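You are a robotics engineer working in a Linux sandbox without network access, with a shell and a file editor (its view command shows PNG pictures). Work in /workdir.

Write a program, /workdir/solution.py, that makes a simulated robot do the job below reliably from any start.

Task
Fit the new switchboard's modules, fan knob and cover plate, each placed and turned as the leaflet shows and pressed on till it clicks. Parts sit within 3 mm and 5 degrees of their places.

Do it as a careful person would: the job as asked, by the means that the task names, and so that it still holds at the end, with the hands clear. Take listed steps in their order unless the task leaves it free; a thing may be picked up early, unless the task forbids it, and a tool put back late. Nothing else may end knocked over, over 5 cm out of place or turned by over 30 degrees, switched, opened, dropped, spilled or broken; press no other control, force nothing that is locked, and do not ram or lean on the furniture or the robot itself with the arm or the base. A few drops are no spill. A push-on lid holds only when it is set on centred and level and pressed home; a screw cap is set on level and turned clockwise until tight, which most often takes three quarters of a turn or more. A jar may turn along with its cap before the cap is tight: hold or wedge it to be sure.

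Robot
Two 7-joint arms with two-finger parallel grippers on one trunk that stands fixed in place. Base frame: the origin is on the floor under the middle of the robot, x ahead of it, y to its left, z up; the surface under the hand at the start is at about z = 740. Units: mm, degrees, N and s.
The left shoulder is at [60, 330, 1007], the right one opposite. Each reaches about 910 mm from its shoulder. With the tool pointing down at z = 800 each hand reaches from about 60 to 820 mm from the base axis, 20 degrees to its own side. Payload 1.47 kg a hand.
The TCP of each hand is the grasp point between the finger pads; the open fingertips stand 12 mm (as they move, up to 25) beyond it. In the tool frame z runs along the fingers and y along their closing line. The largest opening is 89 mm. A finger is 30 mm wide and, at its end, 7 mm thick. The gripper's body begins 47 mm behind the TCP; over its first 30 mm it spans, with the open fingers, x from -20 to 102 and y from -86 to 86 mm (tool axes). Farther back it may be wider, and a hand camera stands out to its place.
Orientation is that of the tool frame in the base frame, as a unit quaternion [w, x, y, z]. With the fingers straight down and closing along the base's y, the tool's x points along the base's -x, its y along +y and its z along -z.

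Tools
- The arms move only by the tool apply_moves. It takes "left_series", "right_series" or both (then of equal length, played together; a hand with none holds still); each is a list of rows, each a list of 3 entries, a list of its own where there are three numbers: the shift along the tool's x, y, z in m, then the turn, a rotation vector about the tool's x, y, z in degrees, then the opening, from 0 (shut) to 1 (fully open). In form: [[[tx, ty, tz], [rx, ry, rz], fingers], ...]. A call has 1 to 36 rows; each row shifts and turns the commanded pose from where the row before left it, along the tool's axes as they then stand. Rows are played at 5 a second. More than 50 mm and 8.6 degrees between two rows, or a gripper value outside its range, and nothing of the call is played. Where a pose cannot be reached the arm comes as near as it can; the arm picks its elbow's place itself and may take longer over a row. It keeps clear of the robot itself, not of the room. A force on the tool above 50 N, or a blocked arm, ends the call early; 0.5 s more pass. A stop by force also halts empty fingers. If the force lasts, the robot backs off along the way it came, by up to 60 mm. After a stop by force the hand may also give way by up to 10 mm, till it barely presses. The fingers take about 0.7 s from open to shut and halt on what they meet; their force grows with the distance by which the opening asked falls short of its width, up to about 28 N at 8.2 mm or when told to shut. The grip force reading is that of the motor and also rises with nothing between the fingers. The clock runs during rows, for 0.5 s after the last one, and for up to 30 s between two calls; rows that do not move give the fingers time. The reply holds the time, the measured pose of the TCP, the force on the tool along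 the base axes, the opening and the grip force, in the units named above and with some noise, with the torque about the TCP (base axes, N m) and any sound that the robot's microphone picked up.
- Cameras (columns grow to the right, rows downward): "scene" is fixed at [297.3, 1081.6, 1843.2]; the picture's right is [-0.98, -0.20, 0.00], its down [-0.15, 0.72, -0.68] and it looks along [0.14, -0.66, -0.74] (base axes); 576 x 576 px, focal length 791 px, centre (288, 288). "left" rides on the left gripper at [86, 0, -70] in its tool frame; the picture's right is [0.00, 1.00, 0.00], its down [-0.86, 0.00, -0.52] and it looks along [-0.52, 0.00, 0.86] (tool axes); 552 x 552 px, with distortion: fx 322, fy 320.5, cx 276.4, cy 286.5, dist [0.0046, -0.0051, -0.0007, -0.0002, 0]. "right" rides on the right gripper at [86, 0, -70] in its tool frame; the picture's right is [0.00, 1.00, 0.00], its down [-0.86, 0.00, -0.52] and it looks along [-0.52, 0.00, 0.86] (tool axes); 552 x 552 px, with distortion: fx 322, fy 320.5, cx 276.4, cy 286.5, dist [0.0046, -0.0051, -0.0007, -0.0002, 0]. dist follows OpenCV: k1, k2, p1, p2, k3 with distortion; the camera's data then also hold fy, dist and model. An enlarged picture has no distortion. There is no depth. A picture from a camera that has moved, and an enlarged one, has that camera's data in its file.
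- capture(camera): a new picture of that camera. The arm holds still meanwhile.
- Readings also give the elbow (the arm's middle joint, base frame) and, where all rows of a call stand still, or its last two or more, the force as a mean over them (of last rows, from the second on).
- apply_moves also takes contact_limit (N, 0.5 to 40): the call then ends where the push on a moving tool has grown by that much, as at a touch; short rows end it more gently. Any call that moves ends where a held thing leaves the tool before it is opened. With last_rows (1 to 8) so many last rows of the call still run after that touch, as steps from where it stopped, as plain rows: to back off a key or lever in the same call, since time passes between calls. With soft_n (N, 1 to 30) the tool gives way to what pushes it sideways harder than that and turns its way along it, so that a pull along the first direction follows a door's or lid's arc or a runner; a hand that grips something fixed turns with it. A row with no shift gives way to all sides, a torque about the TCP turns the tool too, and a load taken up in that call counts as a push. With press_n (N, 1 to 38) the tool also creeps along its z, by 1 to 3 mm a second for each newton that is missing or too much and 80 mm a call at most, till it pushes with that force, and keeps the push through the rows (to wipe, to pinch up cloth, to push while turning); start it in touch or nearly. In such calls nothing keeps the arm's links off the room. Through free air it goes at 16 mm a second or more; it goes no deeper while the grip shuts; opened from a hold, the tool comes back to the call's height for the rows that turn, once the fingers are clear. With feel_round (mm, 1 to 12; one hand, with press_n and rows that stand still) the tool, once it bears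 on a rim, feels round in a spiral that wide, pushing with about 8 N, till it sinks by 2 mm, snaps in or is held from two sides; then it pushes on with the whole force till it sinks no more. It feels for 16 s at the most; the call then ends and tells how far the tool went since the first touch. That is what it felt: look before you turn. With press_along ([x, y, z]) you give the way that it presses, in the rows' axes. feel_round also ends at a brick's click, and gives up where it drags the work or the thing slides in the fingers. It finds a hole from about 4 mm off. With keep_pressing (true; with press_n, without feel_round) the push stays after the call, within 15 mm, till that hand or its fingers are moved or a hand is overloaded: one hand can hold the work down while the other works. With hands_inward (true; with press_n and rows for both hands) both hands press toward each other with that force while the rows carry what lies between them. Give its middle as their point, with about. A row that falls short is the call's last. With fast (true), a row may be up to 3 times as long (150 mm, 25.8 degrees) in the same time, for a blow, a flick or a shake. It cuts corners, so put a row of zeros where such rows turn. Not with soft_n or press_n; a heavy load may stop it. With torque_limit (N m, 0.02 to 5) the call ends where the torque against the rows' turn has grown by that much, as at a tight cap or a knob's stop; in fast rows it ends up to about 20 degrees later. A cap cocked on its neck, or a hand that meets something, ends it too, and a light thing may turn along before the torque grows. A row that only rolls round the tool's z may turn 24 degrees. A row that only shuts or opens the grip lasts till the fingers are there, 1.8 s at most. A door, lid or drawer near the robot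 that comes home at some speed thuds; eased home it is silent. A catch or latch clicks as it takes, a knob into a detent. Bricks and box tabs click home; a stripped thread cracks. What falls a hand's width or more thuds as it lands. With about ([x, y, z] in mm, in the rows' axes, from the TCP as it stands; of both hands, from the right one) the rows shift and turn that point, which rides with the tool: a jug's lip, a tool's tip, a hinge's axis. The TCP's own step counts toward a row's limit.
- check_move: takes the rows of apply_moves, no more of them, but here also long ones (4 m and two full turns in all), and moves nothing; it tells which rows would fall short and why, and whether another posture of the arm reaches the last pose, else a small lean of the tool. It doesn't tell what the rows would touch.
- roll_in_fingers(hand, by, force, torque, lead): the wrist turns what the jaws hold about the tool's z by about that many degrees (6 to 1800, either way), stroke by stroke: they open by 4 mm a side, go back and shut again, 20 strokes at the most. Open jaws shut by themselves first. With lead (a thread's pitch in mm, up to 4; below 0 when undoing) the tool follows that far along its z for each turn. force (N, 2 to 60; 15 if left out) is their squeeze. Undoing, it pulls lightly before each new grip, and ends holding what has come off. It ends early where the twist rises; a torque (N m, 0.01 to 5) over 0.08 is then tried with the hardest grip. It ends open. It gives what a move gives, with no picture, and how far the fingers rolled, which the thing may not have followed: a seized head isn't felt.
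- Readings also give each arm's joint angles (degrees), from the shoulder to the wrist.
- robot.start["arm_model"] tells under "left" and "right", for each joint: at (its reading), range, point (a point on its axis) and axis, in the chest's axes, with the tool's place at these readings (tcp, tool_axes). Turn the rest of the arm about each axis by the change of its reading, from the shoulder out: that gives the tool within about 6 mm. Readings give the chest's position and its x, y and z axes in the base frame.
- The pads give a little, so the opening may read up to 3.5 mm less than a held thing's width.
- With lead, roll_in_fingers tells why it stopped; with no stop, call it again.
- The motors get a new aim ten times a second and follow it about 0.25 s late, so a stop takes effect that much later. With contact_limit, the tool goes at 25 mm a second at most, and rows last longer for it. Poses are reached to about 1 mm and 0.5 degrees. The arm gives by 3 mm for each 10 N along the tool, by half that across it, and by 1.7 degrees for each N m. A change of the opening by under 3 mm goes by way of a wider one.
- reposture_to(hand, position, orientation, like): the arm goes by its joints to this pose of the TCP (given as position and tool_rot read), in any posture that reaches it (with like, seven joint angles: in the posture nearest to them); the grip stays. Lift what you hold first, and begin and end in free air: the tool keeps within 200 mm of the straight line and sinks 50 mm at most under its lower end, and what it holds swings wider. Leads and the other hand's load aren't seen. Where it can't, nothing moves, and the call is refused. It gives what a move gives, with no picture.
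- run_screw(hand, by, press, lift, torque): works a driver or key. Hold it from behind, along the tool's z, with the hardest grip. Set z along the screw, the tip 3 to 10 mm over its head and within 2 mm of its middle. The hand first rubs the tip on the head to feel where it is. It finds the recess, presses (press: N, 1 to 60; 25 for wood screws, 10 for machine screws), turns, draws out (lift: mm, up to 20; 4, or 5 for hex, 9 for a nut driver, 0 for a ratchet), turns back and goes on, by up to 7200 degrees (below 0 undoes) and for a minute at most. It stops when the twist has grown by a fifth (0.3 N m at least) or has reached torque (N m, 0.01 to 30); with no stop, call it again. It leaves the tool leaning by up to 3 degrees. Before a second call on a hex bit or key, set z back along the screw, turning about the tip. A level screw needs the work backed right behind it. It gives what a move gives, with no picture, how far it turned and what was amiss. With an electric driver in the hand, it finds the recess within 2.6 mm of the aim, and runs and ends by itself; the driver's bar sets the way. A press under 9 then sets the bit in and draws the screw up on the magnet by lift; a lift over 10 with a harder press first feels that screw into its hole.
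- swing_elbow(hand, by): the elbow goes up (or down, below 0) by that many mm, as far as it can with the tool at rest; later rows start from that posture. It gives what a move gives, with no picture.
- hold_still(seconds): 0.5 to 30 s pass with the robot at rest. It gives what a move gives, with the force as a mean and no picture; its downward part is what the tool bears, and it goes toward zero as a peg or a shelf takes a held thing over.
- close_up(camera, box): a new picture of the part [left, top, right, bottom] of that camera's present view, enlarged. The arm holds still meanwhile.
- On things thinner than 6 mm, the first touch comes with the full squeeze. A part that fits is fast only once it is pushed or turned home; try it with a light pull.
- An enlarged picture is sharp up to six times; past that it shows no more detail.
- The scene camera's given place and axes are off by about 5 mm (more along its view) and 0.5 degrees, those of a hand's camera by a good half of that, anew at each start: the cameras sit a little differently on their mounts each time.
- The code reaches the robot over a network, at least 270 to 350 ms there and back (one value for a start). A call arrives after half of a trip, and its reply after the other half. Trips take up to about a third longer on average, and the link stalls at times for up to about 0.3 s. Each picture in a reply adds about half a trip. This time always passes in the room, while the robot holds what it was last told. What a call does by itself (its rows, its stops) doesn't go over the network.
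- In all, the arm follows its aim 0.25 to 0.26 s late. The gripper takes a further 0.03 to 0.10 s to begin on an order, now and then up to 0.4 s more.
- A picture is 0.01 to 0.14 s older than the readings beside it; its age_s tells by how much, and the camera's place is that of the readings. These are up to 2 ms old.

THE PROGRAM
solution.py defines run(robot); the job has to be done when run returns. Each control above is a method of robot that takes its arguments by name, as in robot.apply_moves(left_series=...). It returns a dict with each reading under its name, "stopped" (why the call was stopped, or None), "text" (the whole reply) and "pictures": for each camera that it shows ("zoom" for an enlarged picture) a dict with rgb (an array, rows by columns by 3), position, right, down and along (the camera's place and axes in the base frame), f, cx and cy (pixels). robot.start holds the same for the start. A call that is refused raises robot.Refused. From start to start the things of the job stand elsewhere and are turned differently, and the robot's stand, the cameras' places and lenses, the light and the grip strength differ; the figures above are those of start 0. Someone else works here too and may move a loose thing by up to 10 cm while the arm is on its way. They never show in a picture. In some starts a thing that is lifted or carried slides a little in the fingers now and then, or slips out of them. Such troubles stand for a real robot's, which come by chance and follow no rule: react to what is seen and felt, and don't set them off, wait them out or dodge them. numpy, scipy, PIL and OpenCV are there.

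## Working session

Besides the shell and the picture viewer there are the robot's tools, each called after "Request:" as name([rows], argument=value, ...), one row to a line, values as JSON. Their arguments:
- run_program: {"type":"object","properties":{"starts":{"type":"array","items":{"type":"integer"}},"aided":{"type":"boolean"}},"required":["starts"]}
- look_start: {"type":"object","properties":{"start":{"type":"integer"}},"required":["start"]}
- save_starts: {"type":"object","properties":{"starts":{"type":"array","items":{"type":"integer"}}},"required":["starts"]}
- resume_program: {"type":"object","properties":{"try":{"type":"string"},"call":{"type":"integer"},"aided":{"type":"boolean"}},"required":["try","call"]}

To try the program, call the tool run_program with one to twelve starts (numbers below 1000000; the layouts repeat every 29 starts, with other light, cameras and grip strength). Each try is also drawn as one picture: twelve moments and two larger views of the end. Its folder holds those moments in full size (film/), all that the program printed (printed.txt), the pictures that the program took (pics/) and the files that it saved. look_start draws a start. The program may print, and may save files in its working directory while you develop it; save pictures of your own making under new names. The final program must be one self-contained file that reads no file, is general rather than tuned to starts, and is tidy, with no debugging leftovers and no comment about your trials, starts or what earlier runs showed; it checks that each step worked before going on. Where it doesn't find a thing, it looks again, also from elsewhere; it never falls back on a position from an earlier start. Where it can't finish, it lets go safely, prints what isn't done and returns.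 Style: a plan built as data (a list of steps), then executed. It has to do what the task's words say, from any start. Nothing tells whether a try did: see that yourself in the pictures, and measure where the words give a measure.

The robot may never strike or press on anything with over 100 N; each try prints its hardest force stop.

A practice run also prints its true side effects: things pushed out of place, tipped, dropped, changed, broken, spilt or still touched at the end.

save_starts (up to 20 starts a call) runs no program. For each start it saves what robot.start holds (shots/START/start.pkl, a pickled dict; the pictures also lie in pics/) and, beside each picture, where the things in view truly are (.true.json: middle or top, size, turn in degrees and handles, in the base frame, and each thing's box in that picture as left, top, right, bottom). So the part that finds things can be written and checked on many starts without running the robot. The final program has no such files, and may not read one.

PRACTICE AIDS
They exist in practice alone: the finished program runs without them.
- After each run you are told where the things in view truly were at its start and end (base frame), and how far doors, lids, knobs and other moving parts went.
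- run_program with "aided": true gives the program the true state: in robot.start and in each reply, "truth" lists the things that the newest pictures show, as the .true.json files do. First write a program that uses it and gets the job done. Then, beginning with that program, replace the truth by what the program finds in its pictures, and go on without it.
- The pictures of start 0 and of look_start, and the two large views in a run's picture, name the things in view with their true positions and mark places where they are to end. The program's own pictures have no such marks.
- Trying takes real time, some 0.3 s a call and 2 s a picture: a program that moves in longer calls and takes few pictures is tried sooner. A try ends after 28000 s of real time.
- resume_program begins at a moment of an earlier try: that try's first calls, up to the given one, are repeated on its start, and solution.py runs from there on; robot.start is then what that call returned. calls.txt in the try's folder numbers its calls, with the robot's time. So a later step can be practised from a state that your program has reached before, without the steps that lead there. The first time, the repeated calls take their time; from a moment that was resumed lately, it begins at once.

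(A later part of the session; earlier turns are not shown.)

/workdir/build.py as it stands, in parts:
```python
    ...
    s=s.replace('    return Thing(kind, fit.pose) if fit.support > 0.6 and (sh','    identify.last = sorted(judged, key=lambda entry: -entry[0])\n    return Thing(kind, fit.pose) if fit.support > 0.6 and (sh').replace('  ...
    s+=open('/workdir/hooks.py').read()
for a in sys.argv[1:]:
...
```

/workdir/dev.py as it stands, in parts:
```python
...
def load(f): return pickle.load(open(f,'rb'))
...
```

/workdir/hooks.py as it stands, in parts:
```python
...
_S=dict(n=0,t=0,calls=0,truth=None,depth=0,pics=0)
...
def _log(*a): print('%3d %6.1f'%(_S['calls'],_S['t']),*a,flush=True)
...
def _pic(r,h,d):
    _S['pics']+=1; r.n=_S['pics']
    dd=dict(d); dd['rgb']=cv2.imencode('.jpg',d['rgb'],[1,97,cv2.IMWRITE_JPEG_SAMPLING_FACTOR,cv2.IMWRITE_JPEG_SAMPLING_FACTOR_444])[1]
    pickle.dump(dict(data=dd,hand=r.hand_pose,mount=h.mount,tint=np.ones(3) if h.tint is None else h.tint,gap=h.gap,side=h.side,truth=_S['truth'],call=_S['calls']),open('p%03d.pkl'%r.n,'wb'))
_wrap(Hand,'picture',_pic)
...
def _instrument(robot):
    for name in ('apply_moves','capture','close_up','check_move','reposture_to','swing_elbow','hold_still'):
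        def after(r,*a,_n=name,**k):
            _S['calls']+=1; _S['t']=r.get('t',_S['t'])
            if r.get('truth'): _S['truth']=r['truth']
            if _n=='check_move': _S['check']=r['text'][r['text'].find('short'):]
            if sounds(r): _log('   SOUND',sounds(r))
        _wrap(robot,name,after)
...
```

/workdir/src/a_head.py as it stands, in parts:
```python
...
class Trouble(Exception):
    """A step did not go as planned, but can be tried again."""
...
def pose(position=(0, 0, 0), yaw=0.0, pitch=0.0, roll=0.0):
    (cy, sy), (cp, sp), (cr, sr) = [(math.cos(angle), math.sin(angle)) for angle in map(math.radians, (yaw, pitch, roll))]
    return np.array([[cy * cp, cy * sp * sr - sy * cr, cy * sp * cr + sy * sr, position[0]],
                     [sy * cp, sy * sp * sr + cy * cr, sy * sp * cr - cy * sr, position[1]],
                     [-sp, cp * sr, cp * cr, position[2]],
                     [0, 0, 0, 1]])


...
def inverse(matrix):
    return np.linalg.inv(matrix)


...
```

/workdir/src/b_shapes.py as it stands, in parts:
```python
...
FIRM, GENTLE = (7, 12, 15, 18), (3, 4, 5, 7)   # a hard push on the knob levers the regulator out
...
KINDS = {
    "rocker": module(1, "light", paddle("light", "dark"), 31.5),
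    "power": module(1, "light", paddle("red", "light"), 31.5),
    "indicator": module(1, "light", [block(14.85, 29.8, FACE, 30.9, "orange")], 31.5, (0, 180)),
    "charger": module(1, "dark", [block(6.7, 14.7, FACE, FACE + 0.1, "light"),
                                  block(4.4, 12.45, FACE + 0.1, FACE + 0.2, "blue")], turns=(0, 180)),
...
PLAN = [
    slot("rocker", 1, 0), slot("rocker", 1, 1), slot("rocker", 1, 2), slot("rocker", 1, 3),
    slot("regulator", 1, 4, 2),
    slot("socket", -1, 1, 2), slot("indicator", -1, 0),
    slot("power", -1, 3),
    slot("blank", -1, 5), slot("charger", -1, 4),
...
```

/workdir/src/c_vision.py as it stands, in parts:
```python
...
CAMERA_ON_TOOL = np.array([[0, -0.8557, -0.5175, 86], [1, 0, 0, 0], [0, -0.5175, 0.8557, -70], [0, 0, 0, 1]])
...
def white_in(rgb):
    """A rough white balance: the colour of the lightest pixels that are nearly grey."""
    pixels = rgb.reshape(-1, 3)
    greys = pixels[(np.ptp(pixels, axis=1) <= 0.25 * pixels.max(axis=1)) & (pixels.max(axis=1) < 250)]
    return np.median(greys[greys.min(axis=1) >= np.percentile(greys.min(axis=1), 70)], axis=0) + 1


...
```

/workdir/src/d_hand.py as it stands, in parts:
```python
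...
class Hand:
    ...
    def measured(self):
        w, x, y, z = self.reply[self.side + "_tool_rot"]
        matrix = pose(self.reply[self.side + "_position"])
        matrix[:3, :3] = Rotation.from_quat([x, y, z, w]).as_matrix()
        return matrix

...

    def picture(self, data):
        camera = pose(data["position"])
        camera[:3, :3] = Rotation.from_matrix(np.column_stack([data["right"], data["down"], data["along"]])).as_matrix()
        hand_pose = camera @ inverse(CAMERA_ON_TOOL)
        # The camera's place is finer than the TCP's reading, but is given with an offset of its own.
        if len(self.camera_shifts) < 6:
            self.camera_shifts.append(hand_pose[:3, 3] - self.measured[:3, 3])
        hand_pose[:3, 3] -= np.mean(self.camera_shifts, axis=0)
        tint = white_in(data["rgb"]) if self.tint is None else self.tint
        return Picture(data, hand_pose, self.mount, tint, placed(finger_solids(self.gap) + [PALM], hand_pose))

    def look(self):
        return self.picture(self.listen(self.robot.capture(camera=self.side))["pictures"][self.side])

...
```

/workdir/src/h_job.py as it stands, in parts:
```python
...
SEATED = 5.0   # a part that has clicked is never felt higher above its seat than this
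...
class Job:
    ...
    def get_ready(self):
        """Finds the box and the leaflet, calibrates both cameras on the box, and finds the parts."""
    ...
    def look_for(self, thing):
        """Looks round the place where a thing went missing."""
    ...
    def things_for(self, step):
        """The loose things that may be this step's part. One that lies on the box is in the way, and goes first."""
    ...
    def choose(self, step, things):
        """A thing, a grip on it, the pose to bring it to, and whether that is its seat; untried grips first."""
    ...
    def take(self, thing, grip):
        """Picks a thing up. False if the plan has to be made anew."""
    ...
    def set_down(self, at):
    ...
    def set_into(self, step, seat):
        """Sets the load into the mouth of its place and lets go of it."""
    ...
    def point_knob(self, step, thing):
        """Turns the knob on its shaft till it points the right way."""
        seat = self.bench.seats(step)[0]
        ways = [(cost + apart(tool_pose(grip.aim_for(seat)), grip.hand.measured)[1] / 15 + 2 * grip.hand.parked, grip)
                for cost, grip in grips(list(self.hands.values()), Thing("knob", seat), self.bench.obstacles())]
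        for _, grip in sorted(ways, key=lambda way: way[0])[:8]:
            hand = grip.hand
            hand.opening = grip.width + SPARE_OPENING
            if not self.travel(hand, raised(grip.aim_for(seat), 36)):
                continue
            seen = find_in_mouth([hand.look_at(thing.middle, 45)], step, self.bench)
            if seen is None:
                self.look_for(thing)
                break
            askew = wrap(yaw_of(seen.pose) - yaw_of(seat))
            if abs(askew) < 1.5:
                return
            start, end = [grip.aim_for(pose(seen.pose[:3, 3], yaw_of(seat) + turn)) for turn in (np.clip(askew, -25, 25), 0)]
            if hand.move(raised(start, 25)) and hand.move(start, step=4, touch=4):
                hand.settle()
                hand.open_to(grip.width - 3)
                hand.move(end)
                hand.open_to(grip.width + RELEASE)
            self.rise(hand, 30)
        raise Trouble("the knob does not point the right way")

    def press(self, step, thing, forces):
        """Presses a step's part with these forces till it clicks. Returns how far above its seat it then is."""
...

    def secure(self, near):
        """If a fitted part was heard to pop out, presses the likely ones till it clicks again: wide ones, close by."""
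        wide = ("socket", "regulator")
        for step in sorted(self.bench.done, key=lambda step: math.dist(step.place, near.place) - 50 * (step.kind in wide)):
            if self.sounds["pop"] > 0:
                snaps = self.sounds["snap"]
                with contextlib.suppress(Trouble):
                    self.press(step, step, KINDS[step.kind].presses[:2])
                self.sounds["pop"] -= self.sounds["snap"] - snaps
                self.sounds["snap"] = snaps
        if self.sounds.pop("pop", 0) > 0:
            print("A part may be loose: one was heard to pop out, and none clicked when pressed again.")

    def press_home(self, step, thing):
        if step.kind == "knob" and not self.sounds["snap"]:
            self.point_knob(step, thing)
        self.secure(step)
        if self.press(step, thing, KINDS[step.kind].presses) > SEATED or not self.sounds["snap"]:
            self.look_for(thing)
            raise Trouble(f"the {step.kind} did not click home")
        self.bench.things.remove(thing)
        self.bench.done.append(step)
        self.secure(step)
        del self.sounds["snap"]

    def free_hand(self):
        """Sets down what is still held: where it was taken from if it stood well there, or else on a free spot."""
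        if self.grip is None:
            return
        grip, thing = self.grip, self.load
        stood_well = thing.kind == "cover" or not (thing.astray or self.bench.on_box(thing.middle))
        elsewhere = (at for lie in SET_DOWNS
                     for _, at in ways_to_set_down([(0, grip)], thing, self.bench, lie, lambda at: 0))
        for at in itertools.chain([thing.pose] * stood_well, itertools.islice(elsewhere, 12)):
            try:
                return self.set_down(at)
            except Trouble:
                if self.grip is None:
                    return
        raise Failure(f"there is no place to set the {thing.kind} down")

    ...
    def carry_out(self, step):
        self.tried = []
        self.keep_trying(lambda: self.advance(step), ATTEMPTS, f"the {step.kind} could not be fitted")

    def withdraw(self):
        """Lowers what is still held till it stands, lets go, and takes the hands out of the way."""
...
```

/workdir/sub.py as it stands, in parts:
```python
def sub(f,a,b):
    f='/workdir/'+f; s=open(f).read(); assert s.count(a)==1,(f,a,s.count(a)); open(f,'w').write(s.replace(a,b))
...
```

```bash
cd /workdir && for r in 034_start2915 032_start374 032_start376 032_start392; do echo "== $r"; grep -B7 -A12 "SOUND.*pop" runs/$r/printed.txt | grep -v "grip 0\|settled\|^\.\.\." | sed -e 's/  */ /g' | cut -c1-150 | head -34; done
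```

```text
== 034_start2915
331 644.7 grip 32 gap 32.4 
332 645.9 press knob
335 648.0 in mouth [57] [-0.1 -0.1 0.6] y-1.6 t0.0 | err [-0.5 -0.3 -2.7] y0.0 tilt0
337 652.1 move r ok to [721.5 27.8 834.9 -15. 24. ] off [ 1.1 -1. -0.1 0.1 -0. ] F [ 0.2 -0.5 1.8] gap 41.6 
340 655.5 SOUND heard: snap
340 655.5 grip 23 gap 25.8 heard: snap
341 657.3 SOUND heard: pop
342 658.5 grip 32 gap 32.6 
345 665.4 wound right [ 34. -57. -44. 143. -38. 72. 10.]
346 667.4 unwound right [ -7. -39. -15. 145. -5. 59. -18.]
349 671.8 in mouth [58] [0.1 0.1 3.3] y-0.5 t0.0 | err [-0.3 -0.5 0. ] y1.1 tilt0
352 676.2 grip 31 gap 31.0 
353 680.4 SOUND heard: snap
353 680.4 move l stop to [730.8 21.7 820.8 -43.4 15. ] off [-0.3 -0.4 10.4 0.2 -0.4] F [-0.4 0.3 0.2] gap 31.0 heard: snap 
354 681.6 pressed regulator above 1.4 {'snap': 2, 'pop': 1}
358 690.5 move l stop to [730.8 21.6 839.5 -43.4 15. ] off [ 0.1 0.9 6.8 -0. 0.2] F [0.1 0. 1. ] gap 0.0 
359 692.2 move l stop to [730.8 21.6 838.5 -43.4 15. ] off [-0. 0.8 7.8 -0. 0.2] F [ 0.2 0.4 -0.2] gap 0.0 
360 693.9 move l stop to [730.8 21.6 837.5 -43.4 15. ] off [-0.1 1. 8.8 -0. 0.2] F [-0.3 -0.1 1.1] gap 0.0 
361 695.5 SOUND heard: pop
361 695.5 move l stop to [730.8 21.6 835.5 -43.4 15. ] off [ 0.5 -0. 10.7 -0.1 -0.1] F [-0.5 0.5 0.7] gap 0.0 heard: pop 
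362 696.9 pressed knob above 1.7 {'snap': 1, 'pop': 1}
365 699.5 grip 31 gap 30.9 
366 703.4 SOUND heard: snap
366 703.4 move l stop to [730.8 21.7 820.8 -43.4 15. ] off [-1.1 2.1 10.8 -0. -0.1] F [-0.8 0.6 0.7] gap 30.9 heard: snap 
367 704.7 pressed regulator above 1.8 {'snap': 2, 'pop': 1}
367 704.7 STEP 11 cover
368 704.7 plan cover [587.2 432. 750.9] y38.2 t0.4 left w23 pick [587. 432. 775. 38. 0.] place [690. 71. 817. -88. 0.] seat d8 [ 12. 51. 21. 63. -14. 
371 710.2 cover p59 [586.8 431.5 751.4] y38.1 t0.4 | err [-1.2 -0.5 -0.6] y0.1 tilt0
372 714.8 move l ok to [586.8 431.3 775.5 38.1 0.4] off [-0.6 0.7 0.6 -0.3 -0.2] F [-0.2 0.5 -1. ] gap 38.1 
377 723.2 box p60 [690.5 71.2 793.9] y-88.3 t0.2 sup0.86 | err [-0.5 0.3 -0.1] y-0.3 tilt0
== 032_start374
483 1035.5 grip 23 gap 25.4 
485 1037.8 grip 32 gap 31.7 
489 1040.4 in mouth [93] [-0.4 0.2 1.9] y1.9 t0.1 | err [-1.3 0.1 -1.3] y0.9 tilt0
491 1044.3 move r ok to [627.7 5.1 836.2 123.9 -0. ] off [-0.4 0.3 -0.6 0.3 0.1] F [0.7 0.4 0. ] gap 41.2 
492 1045.6 grip 23 gap 25.6 
493 1046.7 SOUND heard: pop
494 1048.4 grip 32 gap 31.9 
498 1052.9 in mouth [94] [0. 0.5 3. ] y-0.7 t0.1 | err [-0.7 0.5 0.7] y0.2 tilt0
501 1056.8 grip 31 gap 31.1 
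502 1061.1 SOUND heard: snap
502 1061.1 move r stop to [627.9 5.5 818. 91.9 0. ] off [ 0. 0.3 10.5 -0.2 -0.1] F [-0.4 -0.3 0.7] gap 30.7 heard: snap 
503 1062.5 pressed regulator above 1.5 {'pop': 1, 'snap': 1}
507 1072.1 SOUND heard: snap
507 1072.1 move r stop to [627.9 5.5 836.7 91.9 0. ] off [ 0. 0. 6.6 -0.2 -0.1] F [-0.4 1.4 1.1] gap 0.0 heard: snap 
508 1073.4 pressed knob above 1.6 {'snap': 1}
508 1073.4 STEP 11 cover
510 1078.3 wound right [-41. -38. 12. 145. 17. 60. -38.]
== 032_start376
369 695.8 identify p73 [ 513. -199. 744.] knob [ 512.9 -199.2 744.5] y70.1 t0.0 knob w191 sh0.58 sup0.72 | err [-0.1 0.8 1. ] y0.1 tilt0
370 700.9 move r ok to [ 512.9 -199.2 772.4 85.1 -0. ] off [-0.4 -2.3 0.8 0. -0.3] F [ 0.4 1.1 -0.2] gap 41.9 
375 707.3 box p74 [478.1 114.1 793.2] y84.4 t0.2 sup0.78 | err [ 0.2 -0.8 -0.8] y0.4 tilt0
375 707.3 inhand | err [0.5 0.9 0.3] y0.3 tilt0
376 713.2 move r ok to [448.6 159.6 852.1 99.4 -0. ] off [-0.8 -0.4 0. -0.1 0.1] F [-0.4 -0.6 -0.2] gap 25.7 
377 715.8 SOUND heard: pop
377 715.8 move r stop to [448.6 159.6 836.1 99.4 -0. ] off [-1.2 0.2 3.8 -0.1 0.4] F [ 0.3 1.1 -0.3] gap 25.7 heard: pop 
378 717.2 move r ok to [448.6 159.6 836.1 99.4 -0. ] off [-0.4 0.4 1.4 0. -0.3] F [0.4 2.3 0.4] gap 25.7 
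379 718.4 grip 32 gap 32.4 
380 719.6 press knob
383 722.1 in mouth [75] [ 0.2 -0. 2.5] y-12.1 t0.0 | err [ 0.2 -1.5 -1.8] y-0.7 tilt0
385 726.1 move r ok to [448.2 162.5 832.6 87.3 -0. ] off [ 0.2 -0.6 -0.7 0.1 0.1] F [-0.4 -0.4 -0.1] gap 41.9 
386 727.5 grip 23 gap 25.5 
388 730.0 grip 32 gap 32.3 
392 733.0 in mouth [76] [-0.1 -0.2 0.8] y-0.6 t0.0 | err [ 0.4 -1.8 -3.6] y-0.2 tilt0
395 736.6 grip 31 gap 31.4 
396 740.5 SOUND heard: snap
== 032_start392
373 825.2 move l ok to [724.4 27.1 839.2 -43.1 12. ] off [ 0.8 0. 0.5 0.1 -0.3] F [-0.1 3.4 0.2] gap 25.9 
374 826.5 grip 32 gap 32.0 
375 828.4 press knob
378 831.4 in mouth [64] [0.1 0.2 3. ] y-5.2 t0.0 | err [-0.5 0.2 0.4] y-0.2 tilt0
380 835.6 move l ok to [724.1 27.7 838. -48.2 12. ] off [ 0.5 -0.6 0. 0.1 -0.1] F [-0.6 -1. -0.7] gap 41.1 
381 837.4 grip 23 gap 26.0 
382 838.4 SOUND heard: pop
383 839.7 grip 32 gap 32.4 
387 842.9 in mouth [65] [ 0.2 -0.1 3.2] y2.5 t0.0 | err [-0.8 0. 1.6] y0.4 tilt0
389 846.9 move l ok to [724.1 27.7 838.1 -55.6 12. ] off [-0.5 -0. -2. 0.1 0.1] F [ 1.6 -0.1 0.2] gap 41.5 
390 848.9 SOUND heard: snap
390 848.9 grip 23 gap 25.4 heard: snap
392 851.6 grip 32 gap 31.9 
396 855.3 in mouth [66] [0.1 0.2 2.8] y-0.8 t0.0 | err [-0.5 -0.8 0.2] y0.1 tilt0
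399 859.0 grip 31 gap 31.1 
400 863.5 move l stop to [730.5 21.4 821.5 -43.1 15. ] off [ 0.6 0.3 10. -0.4 -0. ] F [-0.7 0.1 0.8] gap 31.1 
401 865.7 move l stop to [730.5 21.4 816.5 -43.1 15. ] off [ 1. 0.1 15. 0.1 0.1] F [0.5 0.1 1.2] gap 31.1 
402 867.0 pressed regulator above 1.0 {'pop': 1, 'snap': 1}
```

```bash
cd /workdir && cp -r src tmp/src_034 && cat tmp/x6.py | head -50; grep -n "GENTLE\|FIRM" src/b_shapes.py | head -3; grep -n "\.tint\|camera_shifts\|sounds" src/*.py | cut -c1-150; python3 --version
```

```text
import random
def show(h,*names):
    h.look(); _log('   TRUTH',[(t['name'][:5],t['centre'],t['yaw'],t['tilt']) for t in _S['truth'] if any(n in t['name'] for n in names) and t['centre'][2]>765])
def run(robot):
    _instrument(robot)
    try: exp(robot)
    except Exception: traceback.print_exc(file=__import__('sys').stdout)
    print(('.'*99+'\n')*26)
def exp(robot):
    job=Job(robot); job.get_ready(); b=job.bench; rnd=random.Random(int(b.box[0,3]*1000))
    for k in (0,4,6,8): job.carry_out(PLAN[k])
    def bring(step,err):
        job.tried=[]
        while True:
            thing,grip,at,seat=job.choose(step,job.things_for(step))
            if not job.take(thing,grip): continue
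            if seat: grip.held=grip.held@err; job.set_into(step,at); return thing,grip.hand
            job.set_down(at)
    step=PLAN[10]; tw=rnd.choice([-14,14,-6,6]); _log('TWIST',tw); thing,hand=bring(step,pose(yaw=tw))
    box=b.box.copy()
    for k in range(3):
        try: job.point_knob(step,thing)
        except Trouble as e: _log('TROUBLE',e)
        show(hand,'knob','regul','grid')
        old=b.seats; tw=rnd.choice([-10,10,-4,4]); _log('TWIST',tw)
        if k<2:
            b.seats=lambda s:[m@pose(yaw=tw) for m in old(s)]
            try: job.point_knob(step,thing)
            except Trouble as e: _log('TROUBLE',e)
            b.seats=old
    job.carry_out(step); show(hand,'knob','regul','grid')
    job.press(step,step,(12,16)); _log('HARD PRESS',dict(job.sounds)); job.secure(step); _log('SECURED',dict(job.sounds)); show(hand,'knob','regul','grid')
    step=PLAN[11]; e=rnd.choice([(2.5,0,0),(0,1.8,0),(-2.5,1.5,0),(3.2,-2.4,0),(0,0,1.6),(1.5,-1.5,-1)]); _log('OFFSET',e)
    thing,hand=bring(step,pose((e[0],e[1],0),e[2])); show(hand,'cover','grid')
    job.carry_out(step); show(hand,'cover','grid')
    job.withdraw()
43:FIRM, GENTLE = (7, 12, 15, 18), (3, 4, 5, 7)   # a hard push on the knob levers the regulator out
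61:    return Kind(shape, [solid for solid in shape if not solid.flat], (width, 44.55), 25.0, top, (10, 14), FIRM, turns)
90:                 KNOB, (26.2, 26.2), 11.0, 15.0, (5, 8), GENTLE),
src/d_hand.py:38:        """heard counts the sounds."""
src/d_hand.py:43:        self.mount, self.tint, self.camera_shifts = np.zeros(6), None, []
src/d_hand.py:173:        if len(self.camera_shifts) < 6:
src/d_hand.py:174:            self.camera_shifts.append(hand_pose[:3, 3] - self.measured[:3, 3])
src/d_hand.py:175:        hand_pose[:3, 3] -= np.mean(self.camera_shifts, axis=0)
src/d_hand.py:176:        tint = white_in(data["rgb"]) if self.tint is None else self.tint
src/f_finding.py:56:    hand.mount, hand.tint = values[:6], np.median(colours, axis=0) / PLATE_COLOUR
src/h_job.py:14:        self.robot, self.bench, self.sounds = robot, Bench(), Counter()
src/h_job.py:15:        self.hands = {side: Hand(robot, side, self.sounds) for side in ("left", "right")}
src/h_job.py:414:        bench, snaps = self.bench, self.sounds["snap"]
src/h_job.py:425:            if step.kind == "cover" and self.sounds["snap"] == snaps and hand.measured[2, 3] - aim[2] > 2.5:
src/h_job.py:428:            if (self.sounds["snap"] > snaps and above < SEATED) or (number and above > KINDS[step.kind].let_go[1] + 2):
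src/h_job.py:437:            if self.sounds["pop"] > 0:
src/h_job.py:438:                snaps = self.sounds["snap"]
src/h_job.py:441:                self.sounds["pop"] -= self.sounds["snap"] - snaps
src/h_job.py:442:                self.sounds["snap"] = snaps
src/h_job.py:443:        if self.sounds.pop("pop", 0) > 0:
src/h_job.py:447:        if step.kind == "knob" and not self.sounds["snap"]:
src/h_job.py:450:        if self.press(step, thing, KINDS[step.kind].presses) > SEATED or not self.sounds["snap"]:
src/h_job.py:456:        del self.sounds["snap"]
Python 3.13.15
```

```bash
cd /workdir && cat > tmp/e1.py <<'E'
from sub import *
f='src/d_hand.py'
sub(f,'''        self.mount, self.tint, self.camera_shifts = np.zeros(6), None, []
''','''        self.mount, self.tint, self.camera_offsets = np.zeros(6), None, {}
        self.pose_by_camera(robot.start["pictures"][side])
''')
s=open(f).read(); a=s.index('    def picture(self, data):'); b=s.index('        tint = white_in(')
s=s[:a]+'''    def pose_by_camera(self, data):
        """The tool's pose by a picture's data, which is finer than the TCP's reading but is offset from it.

        The calibration takes up the part of the offset that turns with the tool; the rest is taken off here.
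        """
        camera = pose(data["position"])
        camera[:3, :3] = Rotation.from_matrix(np.column_stack([data["right"], data["down"], data["along"]])).as_matrix()
        at = camera @ inverse(CAMERA_ON_TOOL)
        self.camera_offsets[self.reply["t"]] = np.c_[np.eye(3), at[:3, :3], at[:3, 3] - self.measured[:3, 3]]
        if self.mount.any():
            terms = np.vstack([0.4 * np.eye(6, 7), *self.camera_offsets.values()])
            at[:3, 3] -= np.linalg.lstsq(terms[:, :6], terms[:, 6], rcond=None)[0][:3]
        return at

    def picture(self, data):
        hand_pose = self.pose_by_camera(data)
'''+s[b:]
open(f,'w').write(s)
f='src/h_job.py'
s=open(f).read(); a=s.index('    def secure(self, near):'); b=s.index('    def free_hand(self):')
s=s[:a]+'''    def secure(self, near):
        """If a fitted part was heard to pop out, presses the likely ones till it clicks again: wide ones, close by."""
        wide, sounds = ("socket", "regulator"), self.sounds
        for step in sorted(self.bench.done, key=lambda step: math.dist(step.place, near.place) - 50 * (step.kind in wide)):
            for _ in range(4):   # it can pop out again as the fingers leave it
                snaps = sounds["snap"]
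                if sounds["pop"] > 0:
                    with contextlib.suppress(Trouble):
                        self.press(step, step, KINDS[step.kind].presses[:2])
                if not (clicks := sounds["snap"] - snaps):
                    break
                sounds.subtract(pop=clicks, snap=clicks)
        clicks = min(sounds["pop"], sounds["snap"])   # it may have clicked again under some other touch
        sounds.subtract(pop=clicks, snap=clicks)
        if sounds.pop("pop") > 0:
            print("A part may be loose: one was heard to pop out, and none clicked when pressed again.")

    def press_home(self, step, thing):
        self.secure(step)
        if step.kind == "knob" and not self.sounds["snap"]:
            self.point_knob(step, thing)
            self.secure(step)
        forces = KINDS[step.kind].presses
        if self.press(step, thing, forces[:1] if self.sounds["snap"] else forces) > SEATED or not self.sounds["snap"]:
            self.look_for(thing)
            raise Trouble(f"the {step.kind} did not click home")
        self.bench.things.remove(thing)
        self.bench.done.append(step)
        self.sounds["snap"] -= 1
        self.secure(step)
        self.sounds.clear()

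'''+s[b:]
s=s.replace('if abs(askew) < 1.5:','if abs(askew) < 2:')
open(f,'w').write(s)
sub('hooks.py',"hand=r.hand_pose,mount","hand=r.hand_pose,measured=h.measured,t=h.reply['t'],mount")
E
./py tmp/e1.py; cat > tmp/x11.py <<'E'
import random
def show(h,*names):
    h.look(); _log('   TRUTH',[(t['name'][:5],t['centre'],t['yaw'],t['tilt']) for t in _S['truth'] if any(n in t['name'] for n in names) and t['centre'][2]>765])
def run(robot):
    _instrument(robot)
    try: exp(robot)
    except Exception: traceback.print_exc(file=__import__('sys').stdout)
    print(('.'*999+'\n')*3)
def exp(robot):
    job=Job(robot); job.get_ready(); b=job.bench
    tw=[7,-9,13,-20,40,-6][int(round(robot.start['left_position'][0]*10))%6]
    for k in (4,): PLAN[0],PLAN[k]=PLAN[k],PLAN[0]; job.carry_out(PLAN[0])
    PLAN[1],PLAN[10]=PLAN[10],PLAN[1]
    def bring(step,err):
        job.tried=[]
        while True:
            thing,grip,at,seat=job.choose(step,job.things_for(step))
            if not job.take(thing,grip): continue
            if seat: grip.held=grip.held@err; job.set_into(step,at); return thing,grip.hand
            job.set_down(at)
    step=PLAN[1]; _log('TWIST',tw); thing,hand=bring(step,pose(yaw=tw)); show(hand,'knob','regul','grid')
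    job.press(step,thing,GENTLE); show(hand,'knob','regul','grid')
    try: job.point_knob(step,thing)
    except Trouble as e: _log('TROUBLE',e)
    show(hand,'knob','regul','grid')
    job.carry_out(step); show(hand,'knob','regul','grid')
    job.press(step,step,(12,16)); _log('HARD PRESS',dict(job.sounds)); job.secure(step); _log('SECURED',dict(job.sounds)); show(hand,'knob','regul','grid')
    job.withdraw()
E
python3 build.py --dev tmp/x11.py; cat > tmp/q.py <<'E'
from dev import *
print({n:[7,-9,13,-20,40,-6][int(round(load('shots/%d/start.pkl'%n)['left_position'][0]*10))%6] for n in list(range(29))+[5805]})
E
./py tmp/q.py
```

```text
1972 lines
{0: 13, 1: -20, 2: -6, 3: 13, 4: -9, 5: -9, 6: -20, 7: 7, 8: -9, 9: -9, 10: 7, 11: 40, 12: 7, 13: 7, 14: 13, 15: 40, 16: -20, 17: 13, 18: -6, 19: 40, 20: -9, 21: -6, 22: 7, 23: -20, 24: -9, 25: -20, 26: 13, 27: -6, 28: 40, 5805: -20}
```

Request:
run_program(starts=[7,4,0,5805,11,2], aided=true)

```text
start 7: the program ran to its end; ended at 268 s after 156 calls; force stops 0; side effects: none; picture: runs/036_start7/film.png
truly, at the start (base frame, mm): grid box middle [679.0, 80.0, 767.0], turned -177.0 degrees; rocker module middle [541.0, -200.0, 756.0], turned 82.0 degrees; rocker module middle [792.0, -453.0, 756.0], turned 156.0 degrees; rocker module middle [691.0, -464.0, 756.0], turned -112.0 degrees; rocker module middle [715.0, -75.0, 756.0], turned -153.0 degrees; regulator module middle [705.0, -149.0, 764.0], turned 24.0 degrees; indicator module middle [700.0, -333.0, 760.0], turned 0.0 degrees; socket module middle [819.0, -339.0, 759.0], turned 17.0 degrees; power module middle [616.0, -214.0, 760.0], turned 34.0 degrees; charger module middle [542.0, -128.0, 755.0], turned -34.0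 degrees; blank module middle [795.0, -253.0, 759.0], turned 150.0 degrees; fan knob middle [579.0, -409.0, 747.0], turned 128.0 degrees; cover plate middle [697.0, 413.0, 756.0], turned 46.0 degrees; module tray middle [715.0, -240.0, 745.0], turned -90.0 degrees; cover tray middle [686.0, 373.0, 746.0], turned -115.0 degrees
truly, at the end (base frame, mm): grid box middle [679.0, 80.0, 767.0], turned -177.0 degrees; rocker module middle [541.0, -200.0, 756.0], turned 82.0 degrees; rocker module middle [792.0, -453.0, 756.0], turned 156.0 degrees; rocker module middle [691.0, -464.0, 756.0], turned -112.0 degrees; rocker module middle [715.0, -75.0, 756.0], turned -153.0 degrees; regulator module middle [636.0, 43.0, 794.0], turned -177.0 degrees; indicator module middle [700.0, -333.0, 760.0], turned 0.0 degrees; socket module middle [819.0, -339.0, 759.0], turned 17.0 degrees; power module middle [616.0, -214.0, 760.0], turned 34.0 degrees; charger module middle [542.0, -128.0, 755.0], turned -34.0 degrees; blank module middle [795.0, -253.0, 759.0], turned 150.0 degrees; fan knob middle [636.0, 43.0, 811.0], turned -178.0 degrees; cover plate middle [697.0, 413.0, 756.0], turned 46.0 degrees; cover tray middle [686.0, 373.0, 746.0], turned -115.0 degrees
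..................................................................................................................................................................................................................................................................................................................................................................................................................................................................................................................
.......................................................................................................................................................................................................................................................................................................................................................................................................................................................................................................................................................................................................................................................................................................................................................................................................................................................................................................................................................................................................................................
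.......................................................................................................................................................................................................................................................................................................................................................................................................................................................................................................................................................................................................................................................................................................................................................................................................................................................................................................................................................................................................................................

start 4: the program ran to its end; ended at 260 s after 142 calls; force stops 0; side effects: none; picture: runs/036_start4/film.png
truly, at the start (base frame, mm): grid box middle [733.0, 103.0, 767.0], turned -175.0 degrees; rocker module middle [726.0, -69.0, 756.0], turned -12.0 degrees; rocker module middle [889.0, -282.0, 756.0], turned 126.0 degrees; rocker module middle [607.0, -152.0, 760.0], turned 25.0 degrees; rocker module middle [775.0, -253.0, 760.0], turned -178.0 degrees; regulator module middle [757.0, -328.0, 764.0], turned -83.0 degrees; indicator module middle [772.0, -424.0, 756.0], turned 55.0 degrees; socket module middle [682.0, -468.0, 755.0], turned -75.0 degrees; power module middle [741.0, -155.0, 760.0], turned -78.0 degrees; charger module middle [531.0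, -198.0, 755.0], turned 169.0 degrees; blank module middle [565.0, -439.0, 755.0], turned -85.0 degrees; fan knob middle [538.0, -297.0, 747.0], turned 17.0 degrees; cover plate middle [675.0, 444.0, 756.0], turned 93.0 degrees; module tray middle [715.0, -240.0, 745.0], turned -90.0 degrees; cover tray middle [694.0, 384.0, 746.0], turned -109.0 degrees
truly, at the end (base frame, mm): grid box middle [733.0, 103.0, 767.0], turned -175.0 degrees; rocker module middle [726.0, -69.0, 756.0], turned -12.0 degrees; rocker module middle [889.0, -282.0, 756.0], turned 126.0 degrees; rocker module middle [607.0, -152.0, 760.0], turned 25.0 degrees; rocker module middle [775.0, -253.0, 760.0], turned -178.0 degrees; regulator module middle [691.0, 65.0, 794.0], turned -176.0 degrees; indicator module middle [772.0, -424.0, 756.0], turned 55.0 degrees; socket module middle [682.0, -468.0, 755.0], turned -75.0 degrees; power module middle [741.0, -155.0, 760.0], turned -78.0 degrees; charger module middle [531.0, -198.0, 755.0], turned 169.0 degrees; blank module middle [565.0, -439.0, 755.0], turned -85.0 degrees; fan knob middle [691.0, 65.0, 811.0], turned -174.0 degrees; cover plate middle [675.0, 444.0, 756.0], turned 93.0 degrees; cover tray middle [694.0, 384.0, 746.0], turned -109.0 degrees
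..................................................................................................................................................................................................................................................................................................................................................................................................................................................................................................................
.......................................................................................................................................................................................................................................................................................................................................................................................................................................................................................................................................................................................................................................................................................................................................................................................................................................................................................................................................................................................................................................
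.......................................................................................................................................................................................................................................................................................................................................................................................................................................................................................................................................................................................................................................................................................................................................................................................................................................................................................................................................................................................................................................

start 0: the program ran to its end; ended at 178 s after 99 calls; force stops 0; side effects: none; picture: runs/036_start0/film.png
truly, at the start (base frame, mm): grid box middle [586.0, 72.0, 767.0], turned -91.0 degrees; rocker module middle [470.0, -213.0, 760.0], turned 107.0 degrees; rocker module middle [395.0, -403.0, 756.0], turned 128.0 degrees; rocker module middle [544.0, -173.0, 760.0], turned -155.0 degrees; rocker module middle [747.0, -398.0, 756.0], turned -40.0 degrees; regulator module middle [624.0, -177.0, 764.0], turned -26.0 degrees; indicator module middle [371.0, -194.0, 756.0], turned 30.0 degrees; socket module middle [608.0, -284.0, 759.0], turned 9.0 degrees; power module middle [729.0, -311.0, 756.0], turned 142.0 degrees; charger module middle [433.0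, 59.0, 755.0], turned -126.0 degrees; blank module middle [523.0, -339.0, 759.0], turned 149.0 degrees; fan knob middle [720.0, -84.0, 747.0], turned 173.0 degrees; cover plate middle [519.0, 429.0, 756.0], turned -162.0 degrees; module tray middle [565.0, -240.0, 745.0], turned -90.0 degrees; cover tray middle [541.0, 376.0, 746.0], turned -84.0 degrees
truly, at the end (base frame, mm): grid box middle [586.0, 72.0, 767.0], turned -91.0 degrees; rocker module middle [470.0, -213.0, 760.0], turned 107.0 degrees; rocker module middle [395.0, -403.0, 756.0], turned 128.0 degrees; rocker module middle [544.0, -173.0, 760.0], turned -155.0 degrees; rocker module middle [747.0, -398.0, 756.0], turned -40.0 degrees; regulator module middle [620.0, 26.0, 794.0], turned -91.0 degrees; indicator module middle [371.0, -194.0, 756.0], turned 30.0 degrees; socket module middle [608.0, -284.0, 759.0], turned 9.0 degrees; power module middle [729.0, -311.0, 756.0], turned 142.0 degrees; charger module middle [433.0, 59.0, 755.0], turned -126.0 degrees; blank module middle [523.0, -339.0, 759.0], turned 149.0 degrees; fan knob middle [731.0, -142.0, 747.0], turned 174.0 degrees; cover plate middle [519.0, 429.0, 756.0], turned -162.0 degrees; switchboard leaflet middle [878.0, 48.0, 873.0], turned -98.0 degrees; module tray middle [565.0, -240.0, 745.0], turned -90.0 degrees; cover tray middle [541.0, 376.0, 746.0], turned -84.0 degrees
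..................................................................................................................................................................................................................................................................................................................................................................................................................................................................................................................
.......................................................................................................................................................................................................................................................................................................................................................................................................................................................................................................................................................................................................................................................................................................................................................................................................................................................................................................................................................................................................................................
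.......................................................................................................................................................................................................................................................................................................................................................................................................................................................................................................................................................................................................................................................................................................................................................................................................................................................................................................................................................................................................................................

start 5805: the program ran to its end; ended at 320 s after 185 calls; force stops 0; side effects: none; picture: runs/036_start5805/film.png
truly, at the start (base frame, mm): grid box middle [631.0, 125.0, 767.0], turned -91.0 degrees; rocker module middle [532.0, -214.0, 760.0], turned -47.0 degrees; rocker module middle [574.0, -127.0, 760.0], turned 29.0 degrees; rocker module middle [565.0, -382.0, 756.0], turned -87.0 degrees; rocker module middle [668.0, -139.0, 760.0], turned -72.0 degrees; regulator module middle [790.0, -189.0, 760.0], turned 60.0 degrees; indicator module middle [436.0, -265.0, 756.0], turned -14.0 degrees; socket module middle [675.0, -384.0, 755.0], turned 150.0 degrees; power module middle [468.0, 106.0, 756.0], turned -19.0 degrees; charger module middle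 [437.0, -199.0, 755.0], turned -117.0 degrees; blank module middle [472.0, -47.0, 755.0], turned 125.0 degrees; fan knob middle [453.0, -374.0, 747.0], turned -100.0 degrees; cover plate middle [626.0, 494.0, 756.0], turned -66.0 degrees; module tray middle [615.0, -190.0, 745.0], turned -90.0 degrees
truly, at the end (base frame, mm): grid box middle [631.0, 125.0, 767.0], turned -91.0 degrees; rocker module middle [532.0, -214.0, 760.0], turned -47.0 degrees; rocker module middle [565.0, -382.0, 756.0], turned -87.0 degrees; rocker module middle [668.0, -139.0, 760.0], turned -72.0 degrees; regulator module middle [665.0, 79.0, 794.0], turned -91.0 degrees; indicator module middle [436.0, -265.0, 756.0], turned -14.0 degrees; power module middle [468.0, 106.0, 756.0], turned -19.0 degrees; charger module middle [437.0, -199.0, 755.0], turned -117.0 degrees; fan knob middle [665.0, 79.0, 811.0], turned -88.0 degrees; cover plate middle [626.0, 494.0, 756.0], turned -66.0 degrees; cover tray middle [623.0, 449.0, 746.0], turned -83.0 degrees
..................................................................................................................................................................................................................................................................................................................................................................................................................................................................................................................
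.......................................................................................................................................................................................................................................................................................................................................................................................................................................................................................................................................................................................................................................................................................................................................................................................................................................................................................................................................................................................................................................
.......................................................................................................................................................................................................................................................................................................................................................................................................................................................................................................................................................................................................................................................................................................................................................................................................................................................................................................................................................................................................................................

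start 11: the program ran to its end; ended at 456 s after 244 calls; force stops 0; side effects: none; picture: runs/036_start11/film.png
truly, at the start (base frame, mm): grid box middle [696.0, 118.0, 767.0], turned -92.0 degrees; rocker module middle [700.0, -378.0, 756.0], turned -55.0 degrees; rocker module middle [524.0, -32.0, 756.0], turned -93.0 degrees; rocker module middle [739.0, -273.0, 760.0], turned 110.0 degrees; rocker module middle [605.0, -85.0, 760.0], turned 172.0 degrees; regulator module middle [586.0, -251.0, 764.0], turned -122.0 degrees; indicator module middle [841.0, -165.0, 756.0], turned -128.0 degrees; socket module middle [792.0, -394.0, 755.0], turned -43.0 degrees; power module middle [476.0, -208.0, 756.0], turned -73.0 degrees; charger module middle [492.0, 123.0, 755.0], turned 142.0 degrees; blank module middle [499.0, -368.0, 755.0], turned -78.0 degrees; fan knob middle [737.0, -118.0, 751.0], turned -152.0 degrees; cover plate middle [715.0, 513.0, 756.0], turned -165.0 degrees; module tray middle [665.0, -190.0, 745.0], turned -90.0 degrees
truly, at the end (base frame, mm): grid box middle [696.0, 118.0, 767.0], turned -92.0 degrees; rocker module middle [700.0, -378.0, 756.0], turned -55.0 degrees; rocker module middle [524.0, -32.0, 756.0], turned -93.0 degrees; rocker module middle [739.0, -273.0, 760.0], turned 110.0 degrees; rocker module middle [605.0, -85.0, 760.0], turned 172.0 degrees; regulator module middle [729.0, 72.0, 794.0], turned -92.0 degrees; indicator module middle [841.0, -165.0, 756.0], turned -128.0 degrees; socket module middle [792.0, -394.0, 755.0], turned -43.0 degrees; power module middle [476.0, -208.0, 756.0], turned -73.0 degrees; charger module middle [492.0, 123.0, 755.0], turned 142.0 degrees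; blank module middle [499.0, -368.0, 755.0], turned -78.0 degrees; fan knob middle [729.0, 72.0, 811.0], turned -93.0 degrees; cover plate middle [715.0, 513.0, 756.0], turned -165.0 degrees; cover tray middle [681.0, 430.0, 746.0], turned -91.0 degrees
..................................................................................................................................................................................................................................................................................................................................................................................................................................................................................................................
.......................................................................................................................................................................................................................................................................................................................................................................................................................................................................................................................................................................................................................................................................................................................................................................................................................................................................................................................................................................................................................................
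.......................................................................................................................................................................................................................................................................................................................................................................................................................................................................................................................................................................................................................................................................................................................................................................................................................................................................................................................................................................................................................................

start 2: the program ran to its end; ended at 257 s after 151 calls; force stops 0; side effects: none; picture: runs/036_start2/film.png
truly, at the start (base frame, mm): grid box middle [683.0, 54.0, 767.0], turned -89.0 degrees; rocker module middle [771.0, -259.0, 760.0], turned -155.0 degrees; rocker module middle [629.0, -428.0, 756.0], turned -176.0 degrees; rocker module middle [566.0, -197.0, 760.0], turned 33.0 degrees; rocker module middle [698.0, -141.0, 760.0], turned -19.0 degrees; regulator module middle [841.0, -260.0, 760.0], turned 133.0 degrees; indicator module middle [600.0, -338.0, 760.0], turned 65.0 degrees; socket module middle [723.0, -428.0, 755.0], turned -108.0 degrees; power module middle [527.0, -44.0, 756.0], turned 81.0 degrees; charger module middle [822.0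, -197.0, 755.0], turned 91.0 degrees; blank module middle [484.0, -238.0, 755.0], turned 67.0 degrees; fan knob middle [480.0, -111.0, 747.0], turned -93.0 degrees; cover plate middle [626.0, 370.0, 756.0], turned -168.0 degrees; module tray middle [665.0, -240.0, 745.0], turned -90.0 degrees
truly, at the end (base frame, mm): grid box middle [683.0, 54.0, 767.0], turned -89.0 degrees; rocker module middle [771.0, -259.0, 760.0], turned -155.0 degrees; rocker module middle [629.0, -428.0, 756.0], turned -176.0 degrees; rocker module middle [566.0, -197.0, 760.0], turned 33.0 degrees; rocker module middle [698.0, -141.0, 760.0], turned -19.0 degrees; regulator module middle [719.0, 10.0, 794.0], turned -89.0 degrees; indicator module middle [600.0, -338.0, 760.0], turned 65.0 degrees; socket module middle [723.0, -428.0, 755.0], turned -108.0 degrees; power module middle [527.0, -44.0, 756.0], turned 81.0 degrees; charger module middle [822.0, -197.0, 755.0], turned 91.0 degrees; blank module middle [484.0, -238.0, 755.0], turned 67.0 degrees; fan knob middle [719.0, 10.0, 811.0], turned -88.0 degrees; cover plate middle [626.0, 370.0, 756.0], turned -168.0 degrees; cover tray middle [686.0, 392.0, 746.0], turned -89.0 degrees
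..................................................................................................................................................................................................................................................................................................................................................................................................................................................................................................................
.......................................................................................................................................................................................................................................................................................................................................................................................................................................................................................................................................................................................................................................................................................................................................................................................................................................................................................................................................................................................................................................
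.......................................................................................................................................................................................................................................................................................................................................................................................................................................................................................................................................................................................................................................................................................................................................................................................................................................................................................................................................................................................................................................
```

```bash
cd /workdir && cp tmp/final_v1.py solution.py; for s in 7 4 0 5805 11 2; do echo "== $s"; ./lg 036_start$s | sed -n '/TWIST/,$p' | grep "TWIST\|TRUTH\|SOUND\|in mouth\|pressed\|HARD\|SECURED\|TROUBLE\|Error\|Trouble\|Trying\|loose" | sed -e "s/('grid[^)]*), //" -e "s/array(//g" | cut -c1-150; done; ./lg 036_start5805 | grep " box \| cal " | tail -4
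```

```text
== 7
 85 152.1 TWIST 7
101 181.1 TRUTH [('regul', [636.0, 43.0, 794.0], -177.0, 0), ('fan k', [636.0, 43.0, 813.0], 178.0, 0)]
105 191.5 SOUND heard: snap
106 192.8 pressed knob above 1.2 {'snap': 1}
107 192.8 TRUTH [('regul', [636.0, 43.0, 794.0], -177.0, 0), ('fan k', [636.0, 43.0, 811.0], 178.0, 0)]
110 195.5 in mouth [35] [0.1 -0.1 1.1] y-5.4 t0.0 | err [0.2 0.6 0.2] y-0.5 tilt0
116 203.8 SOUND heard: pop
121 209.5 in mouth [36] [-0.2 -0.1 3.2] y-3.0 t0.0 | err [0.5 0.6 0.2] y-0.1 tilt0
130 220.9 in mouth [37] [-0.2 -0. 3.2] y-0.1 t0.0 | err [0.4 0.5 0.2] y-0.2 tilt0
131 220.9 TRUTH [('regul', [636.0, 43.0, 795.0], -176.0, 0), ('fan k', [636.0, 43.0, 813.0], -177.0, 0)]
135 229.3 SOUND heard: snap
136 230.5 pressed regulator above 1.0 {'snap': 2, 'pop': 1}
141 241.2 pressed knob above 1.0 {'snap': 1}
142 241.2 TRUTH [('regul', [636.0, 43.0, 794.0], -176.0, 0), ('fan k', [636.0, 43.0, 811.0], -178.0, 0)]
146 250.1 SOUND heard: pop
148 253.6 pressed knob above 1.1 {'pop': 1}
148 253.6 HARD PRESS {'pop': 1}
152 260.7 SOUND heard: snap
153 262.1 pressed regulator above 1.2 {'pop': 1, 'snap': 1}
153 262.1 SECURED {'snap': 0}
154 262.1 TRUTH [('regul', [636.0, 43.0, 794.0], -177.0, 0), ('fan k', [636.0, 43.0, 811.0], -178.0, 0)]
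== 4
 83 158.9 TWIST -9
 98 187.4 TRUTH [('regul', [691.0, 65.0, 794.0], -175.0, 0), ('fan k', [692.0, 65.0, 813.0], -165.0, 0)]
102 197.8 SOUND heard: snap
103 199.3 pressed knob above 0.9 {'snap': 1}
104 199.3 TRUTH [('regul', [691.0, 65.0, 794.0], -175.0, 0), ('fan k', [691.0, 65.0, 811.0], -165.0, 0)]
107 202.0 in mouth [34] [-0.2 -0.3 2.3] y10.7 t0.0 | err [0.4 -0.3 1.9] y0.3 tilt0
111 208.6 SOUND heard: pop
116 213.0 in mouth [35] [-0.2 -0.2 2.8] y1.5 t0.0 | err [0.4 0.6 2.4] y0.2 tilt0
117 213.0 TRUTH [('regul', [691.0, 64.0, 794.0], -176.0, 0), ('fan k', [691.0, 64.0, 811.0], -174.0, 0)]
121 221.8 SOUND heard: snap
122 223.2 pressed regulator above 0.9 {'snap': 2, 'pop': 1}
127 233.9 pressed knob above 0.8 {'snap': 1}
128 233.9 TRUTH [('regul', [691.0, 65.0, 794.0], -176.0, 0), ('fan k', [691.0, 65.0, 811.0], -174.0, 0)]
132 241.8 SOUND heard: pop
134 245.6 pressed knob above 0.8 {'pop': 1}
134 245.6 HARD PRESS {'pop': 1}
138 253.2 SOUND heard: snap
139 254.4 pressed regulator above 0.8 {'pop': 1, 'snap': 1}
139 254.4 SECURED {'snap': 0}
140 254.4 TRUTH [('regul', [691.0, 65.0, 794.0], -176.0, 0), ('fan k', [691.0, 65.0, 811.0], -174.0, 0)]
== 0
 86 158.8 TWIST 13
 step=PLAN[1]; _log('TWIST',tw); thing,hand=bring(step,pose(yaw=tw)); show(hand,'knob','regul','grid')
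 raise Trouble(f"the fingers missed the {thing.kind}")
<run_path>.Trouble: the fingers missed the knob
== 5805
103 193.8 TWIST -20
121 223.0 TRUTH [('regul', [665.0, 79.0, 794.0], -91.0, 0), ('fan k', [664.0, 79.0, 813.0], -70.0, 0)]
125 233.0 SOUND heard: snap
126 234.4 pressed knob above 0.4 {'snap': 1}
127 234.4 TRUTH [('regul', [665.0, 79.0, 794.0], -91.0, 0), ('fan k', [665.0, 79.0, 811.0], -70.0, 0)]
130 237.1 in mouth [37] [0.1 -0.1 0.8] y21.4 t0.0 | err [-0.2 0.1 0.8] y0.7 tilt0
135 244.7 SOUND heard: pop
141 250.4 in mouth [38] [0.1 0.3 3.2] y11.0 t0.1 | err [0.2 0.1 1.3] y0.3 tilt0
150 261.3 in mouth [39] [-0. 0.2 3.3] y7.0 t0.0 | err [0.1 0.2 1.4] y0.3 tilt0
159 273.8 in mouth [40] [-0.2 -0.1 3.2] y1.5 t0.0 | err [-0.2 0.4 1.3] y-0.2 tilt0
160 273.8 TRUTH [('regul', [665.0, 79.0, 795.0], -92.0, 0), ('fan k', [665.0, 79.0, 813.0], -89.0, 0)]
164 281.4 SOUND heard: snap
165 282.6 pressed regulator above 0.3 {'snap': 2, 'pop': 1}
170 293.3 pressed knob above 0.5 {'snap': 1}
171 293.3 TRUTH [('regul', [665.0, 79.0, 794.0], -91.0, 0), ('fan k', [665.0, 79.0, 811.0], -89.0, 0)]
175 302.4 SOUND heard: pop
177 306.0 pressed knob above 0.4 {'pop': 1}
177 306.0 HARD PRESS {'pop': 1}
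181 313.3 SOUND heard: snap
182 314.5 pressed regulator above 0.2 {'pop': 1, 'snap': 1}
182 314.5 SECURED {'snap': 0}
183 314.5 TRUTH [('regul', [665.0, 79.0, 794.0], -91.0, 0), ('fan k', [665.0, 79.0, 811.0], -88.0, 0)]
== 11
125 250.6 TWIST 40
144 284.4 TRUTH [('regul', [729.0, 72.0, 794.0], -92.0, 0), ('fan k', [729.0, 72.0, 813.0], -131.0, 0)]
148 295.4 SOUND heard: snap
149 296.7 pressed knob above 1.6 {'snap': 1}
150 296.7 TRUTH [('regul', [729.0, 72.0, 794.0], -92.0, 0), ('fan k', [729.0, 72.0, 811.0], -131.0, 0)]
153 299.1 in mouth [46] [-0. -0. 0.4] y-39.7 t0.0 | err [-0.3 0.1 -0.5] y-0.2 tilt0
157 307.0 SOUND heard: pop
162 311.5 in mouth [47] [0.1 0. 0.4] y-25.2 t0.0 | err [-0.3 0. -0.5] y0.3 tilt0
173 331.3 in mouth [48] [-0. -0.1 0.4] y-12.6 t0.0 | err [-0.3 -0.8 -0.5] y0.9 tilt0
185 352.2 in mouth [49] [0.1 0. 0. ] y-8.2 t0.0 | err [-0.2 0.1 -0.9] y0.2 tilt0
194 365.9 in mouth [50] [-0.2 0.4 2.6] y-3.1 t0.1 | err [0.1 0.3 1.6] y0.3 tilt0
205 385.5 in mouth [51] [-0.2 -0.1 0.4] y-2.0 t0.0 | err [-0.4 -0.7 -0.5] y0.4 tilt0
218 406.4 in mouth [52] [0.1 0.1 0.1] y-0.7 t0.0 | err [-0.1 -1. -0.9] y-0.3 tilt0
219 406.4 TRUTH [('regul', [729.0, 73.0, 794.0], -91.0, 0), ('fan k', [729.0, 73.0, 811.0], -92.0, 0)]
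223 415.4 SOUND heard: snap
224 416.8 pressed regulator above 1.6 {'snap': 2, 'pop': 1}
229 428.0 pressed knob above 1.6 {'snap': 1}
230 428.0 TRUTH [('regul', [729.0, 72.0, 794.0], -91.0, 0), ('fan k', [729.0, 72.0, 811.0], -92.0, 0)]
234 437.0 SOUND heard: pop
236 440.9 pressed knob above 1.5 {'pop': 1}
236 440.9 HARD PRESS {'pop': 1}
240 449.3 SOUND heard: snap
241 450.6 pressed regulator above 1.5 {'pop': 1, 'snap': 1}
241 450.6 SECURED {'snap': 0}
242 450.6 TRUTH [('regul', [729.0, 72.0, 794.0], -92.0, 0), ('fan k', [729.0, 72.0, 811.0], -93.0, 0)]
== 2
 82 149.5 TWIST -6
112 195.1 TRUTH [('regul', [719.0, 10.0, 794.0], -89.0, 0), ('fan k', [719.0, 10.0, 813.0], -84.0, 0)]
116 205.5 SOUND heard: snap
117 206.7 pressed knob above 1.0 {'snap': 1}
118 206.7 TRUTH [('regul', [719.0, 10.0, 794.0], -89.0, 0), ('fan k', [719.0, 10.0, 811.0], -84.0, 0)]
121 209.3 in mouth [36] [-0. -0.2 0.8] y4.7 t0.0 | err [-0.4 -0. 0.4] y0.1 tilt0
130 219.7 in mouth [37] [0.1 -0.1 0.7] y1.9 t0.0 | err [-0.3 -0.1 0.2] y1.3 tilt0
131 219.7 TRUTH [('regul', [719.0, 10.0, 794.0], -89.0, 0), ('fan k', [719.0, 10.0, 811.0], -88.0, 0)]
136 231.5 pressed knob above 1.0 {'snap': 1}
137 231.5 TRUTH [('regul', [719.0, 10.0, 794.0], -89.0, 0), ('fan k', [719.0, 10.0, 811.0], -88.0, 0)]
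141 240.3 SOUND heard: pop
143 244.8 pressed knob above 0.9 {'pop': 1}
143 244.8 HARD PRESS {'pop': 1}
147 251.3 SOUND heard: snap
148 252.6 pressed regulator above 0.9 {'pop': 1, 'snap': 1}
148 252.6 SECURED {'snap': 0}
149 252.6 TRUTH [('regul', [719.0, 10.0, 794.0], -89.0, 0), ('fan k', [719.0, 10.0, 811.0], -88.0, 0)]
 36 65.4 box p12 [633.9 126.7 792.1] y-90.7 t0.2 sup0.99 | err [3. 1.8 -1.9] y0.3 tilt0
 36 65.4 cal right [-2.04, 0.56, -1.8, -0.12, -0.08, -0.01] [631.6 125.2 793.4] y-90.7 t0.0
 92 175.9 box p32 [630.3 125. 793.7] y-90.7 t0.1 sup0.86 | err [-0.7 0. -0.3] y0.3 tilt0
115 214.0 box p34 [630.9 124.6 794.6] y-90.7 t0.1 sup1.00 | err [-0.1 -0.4 0.6] y0.3 tilt0
```

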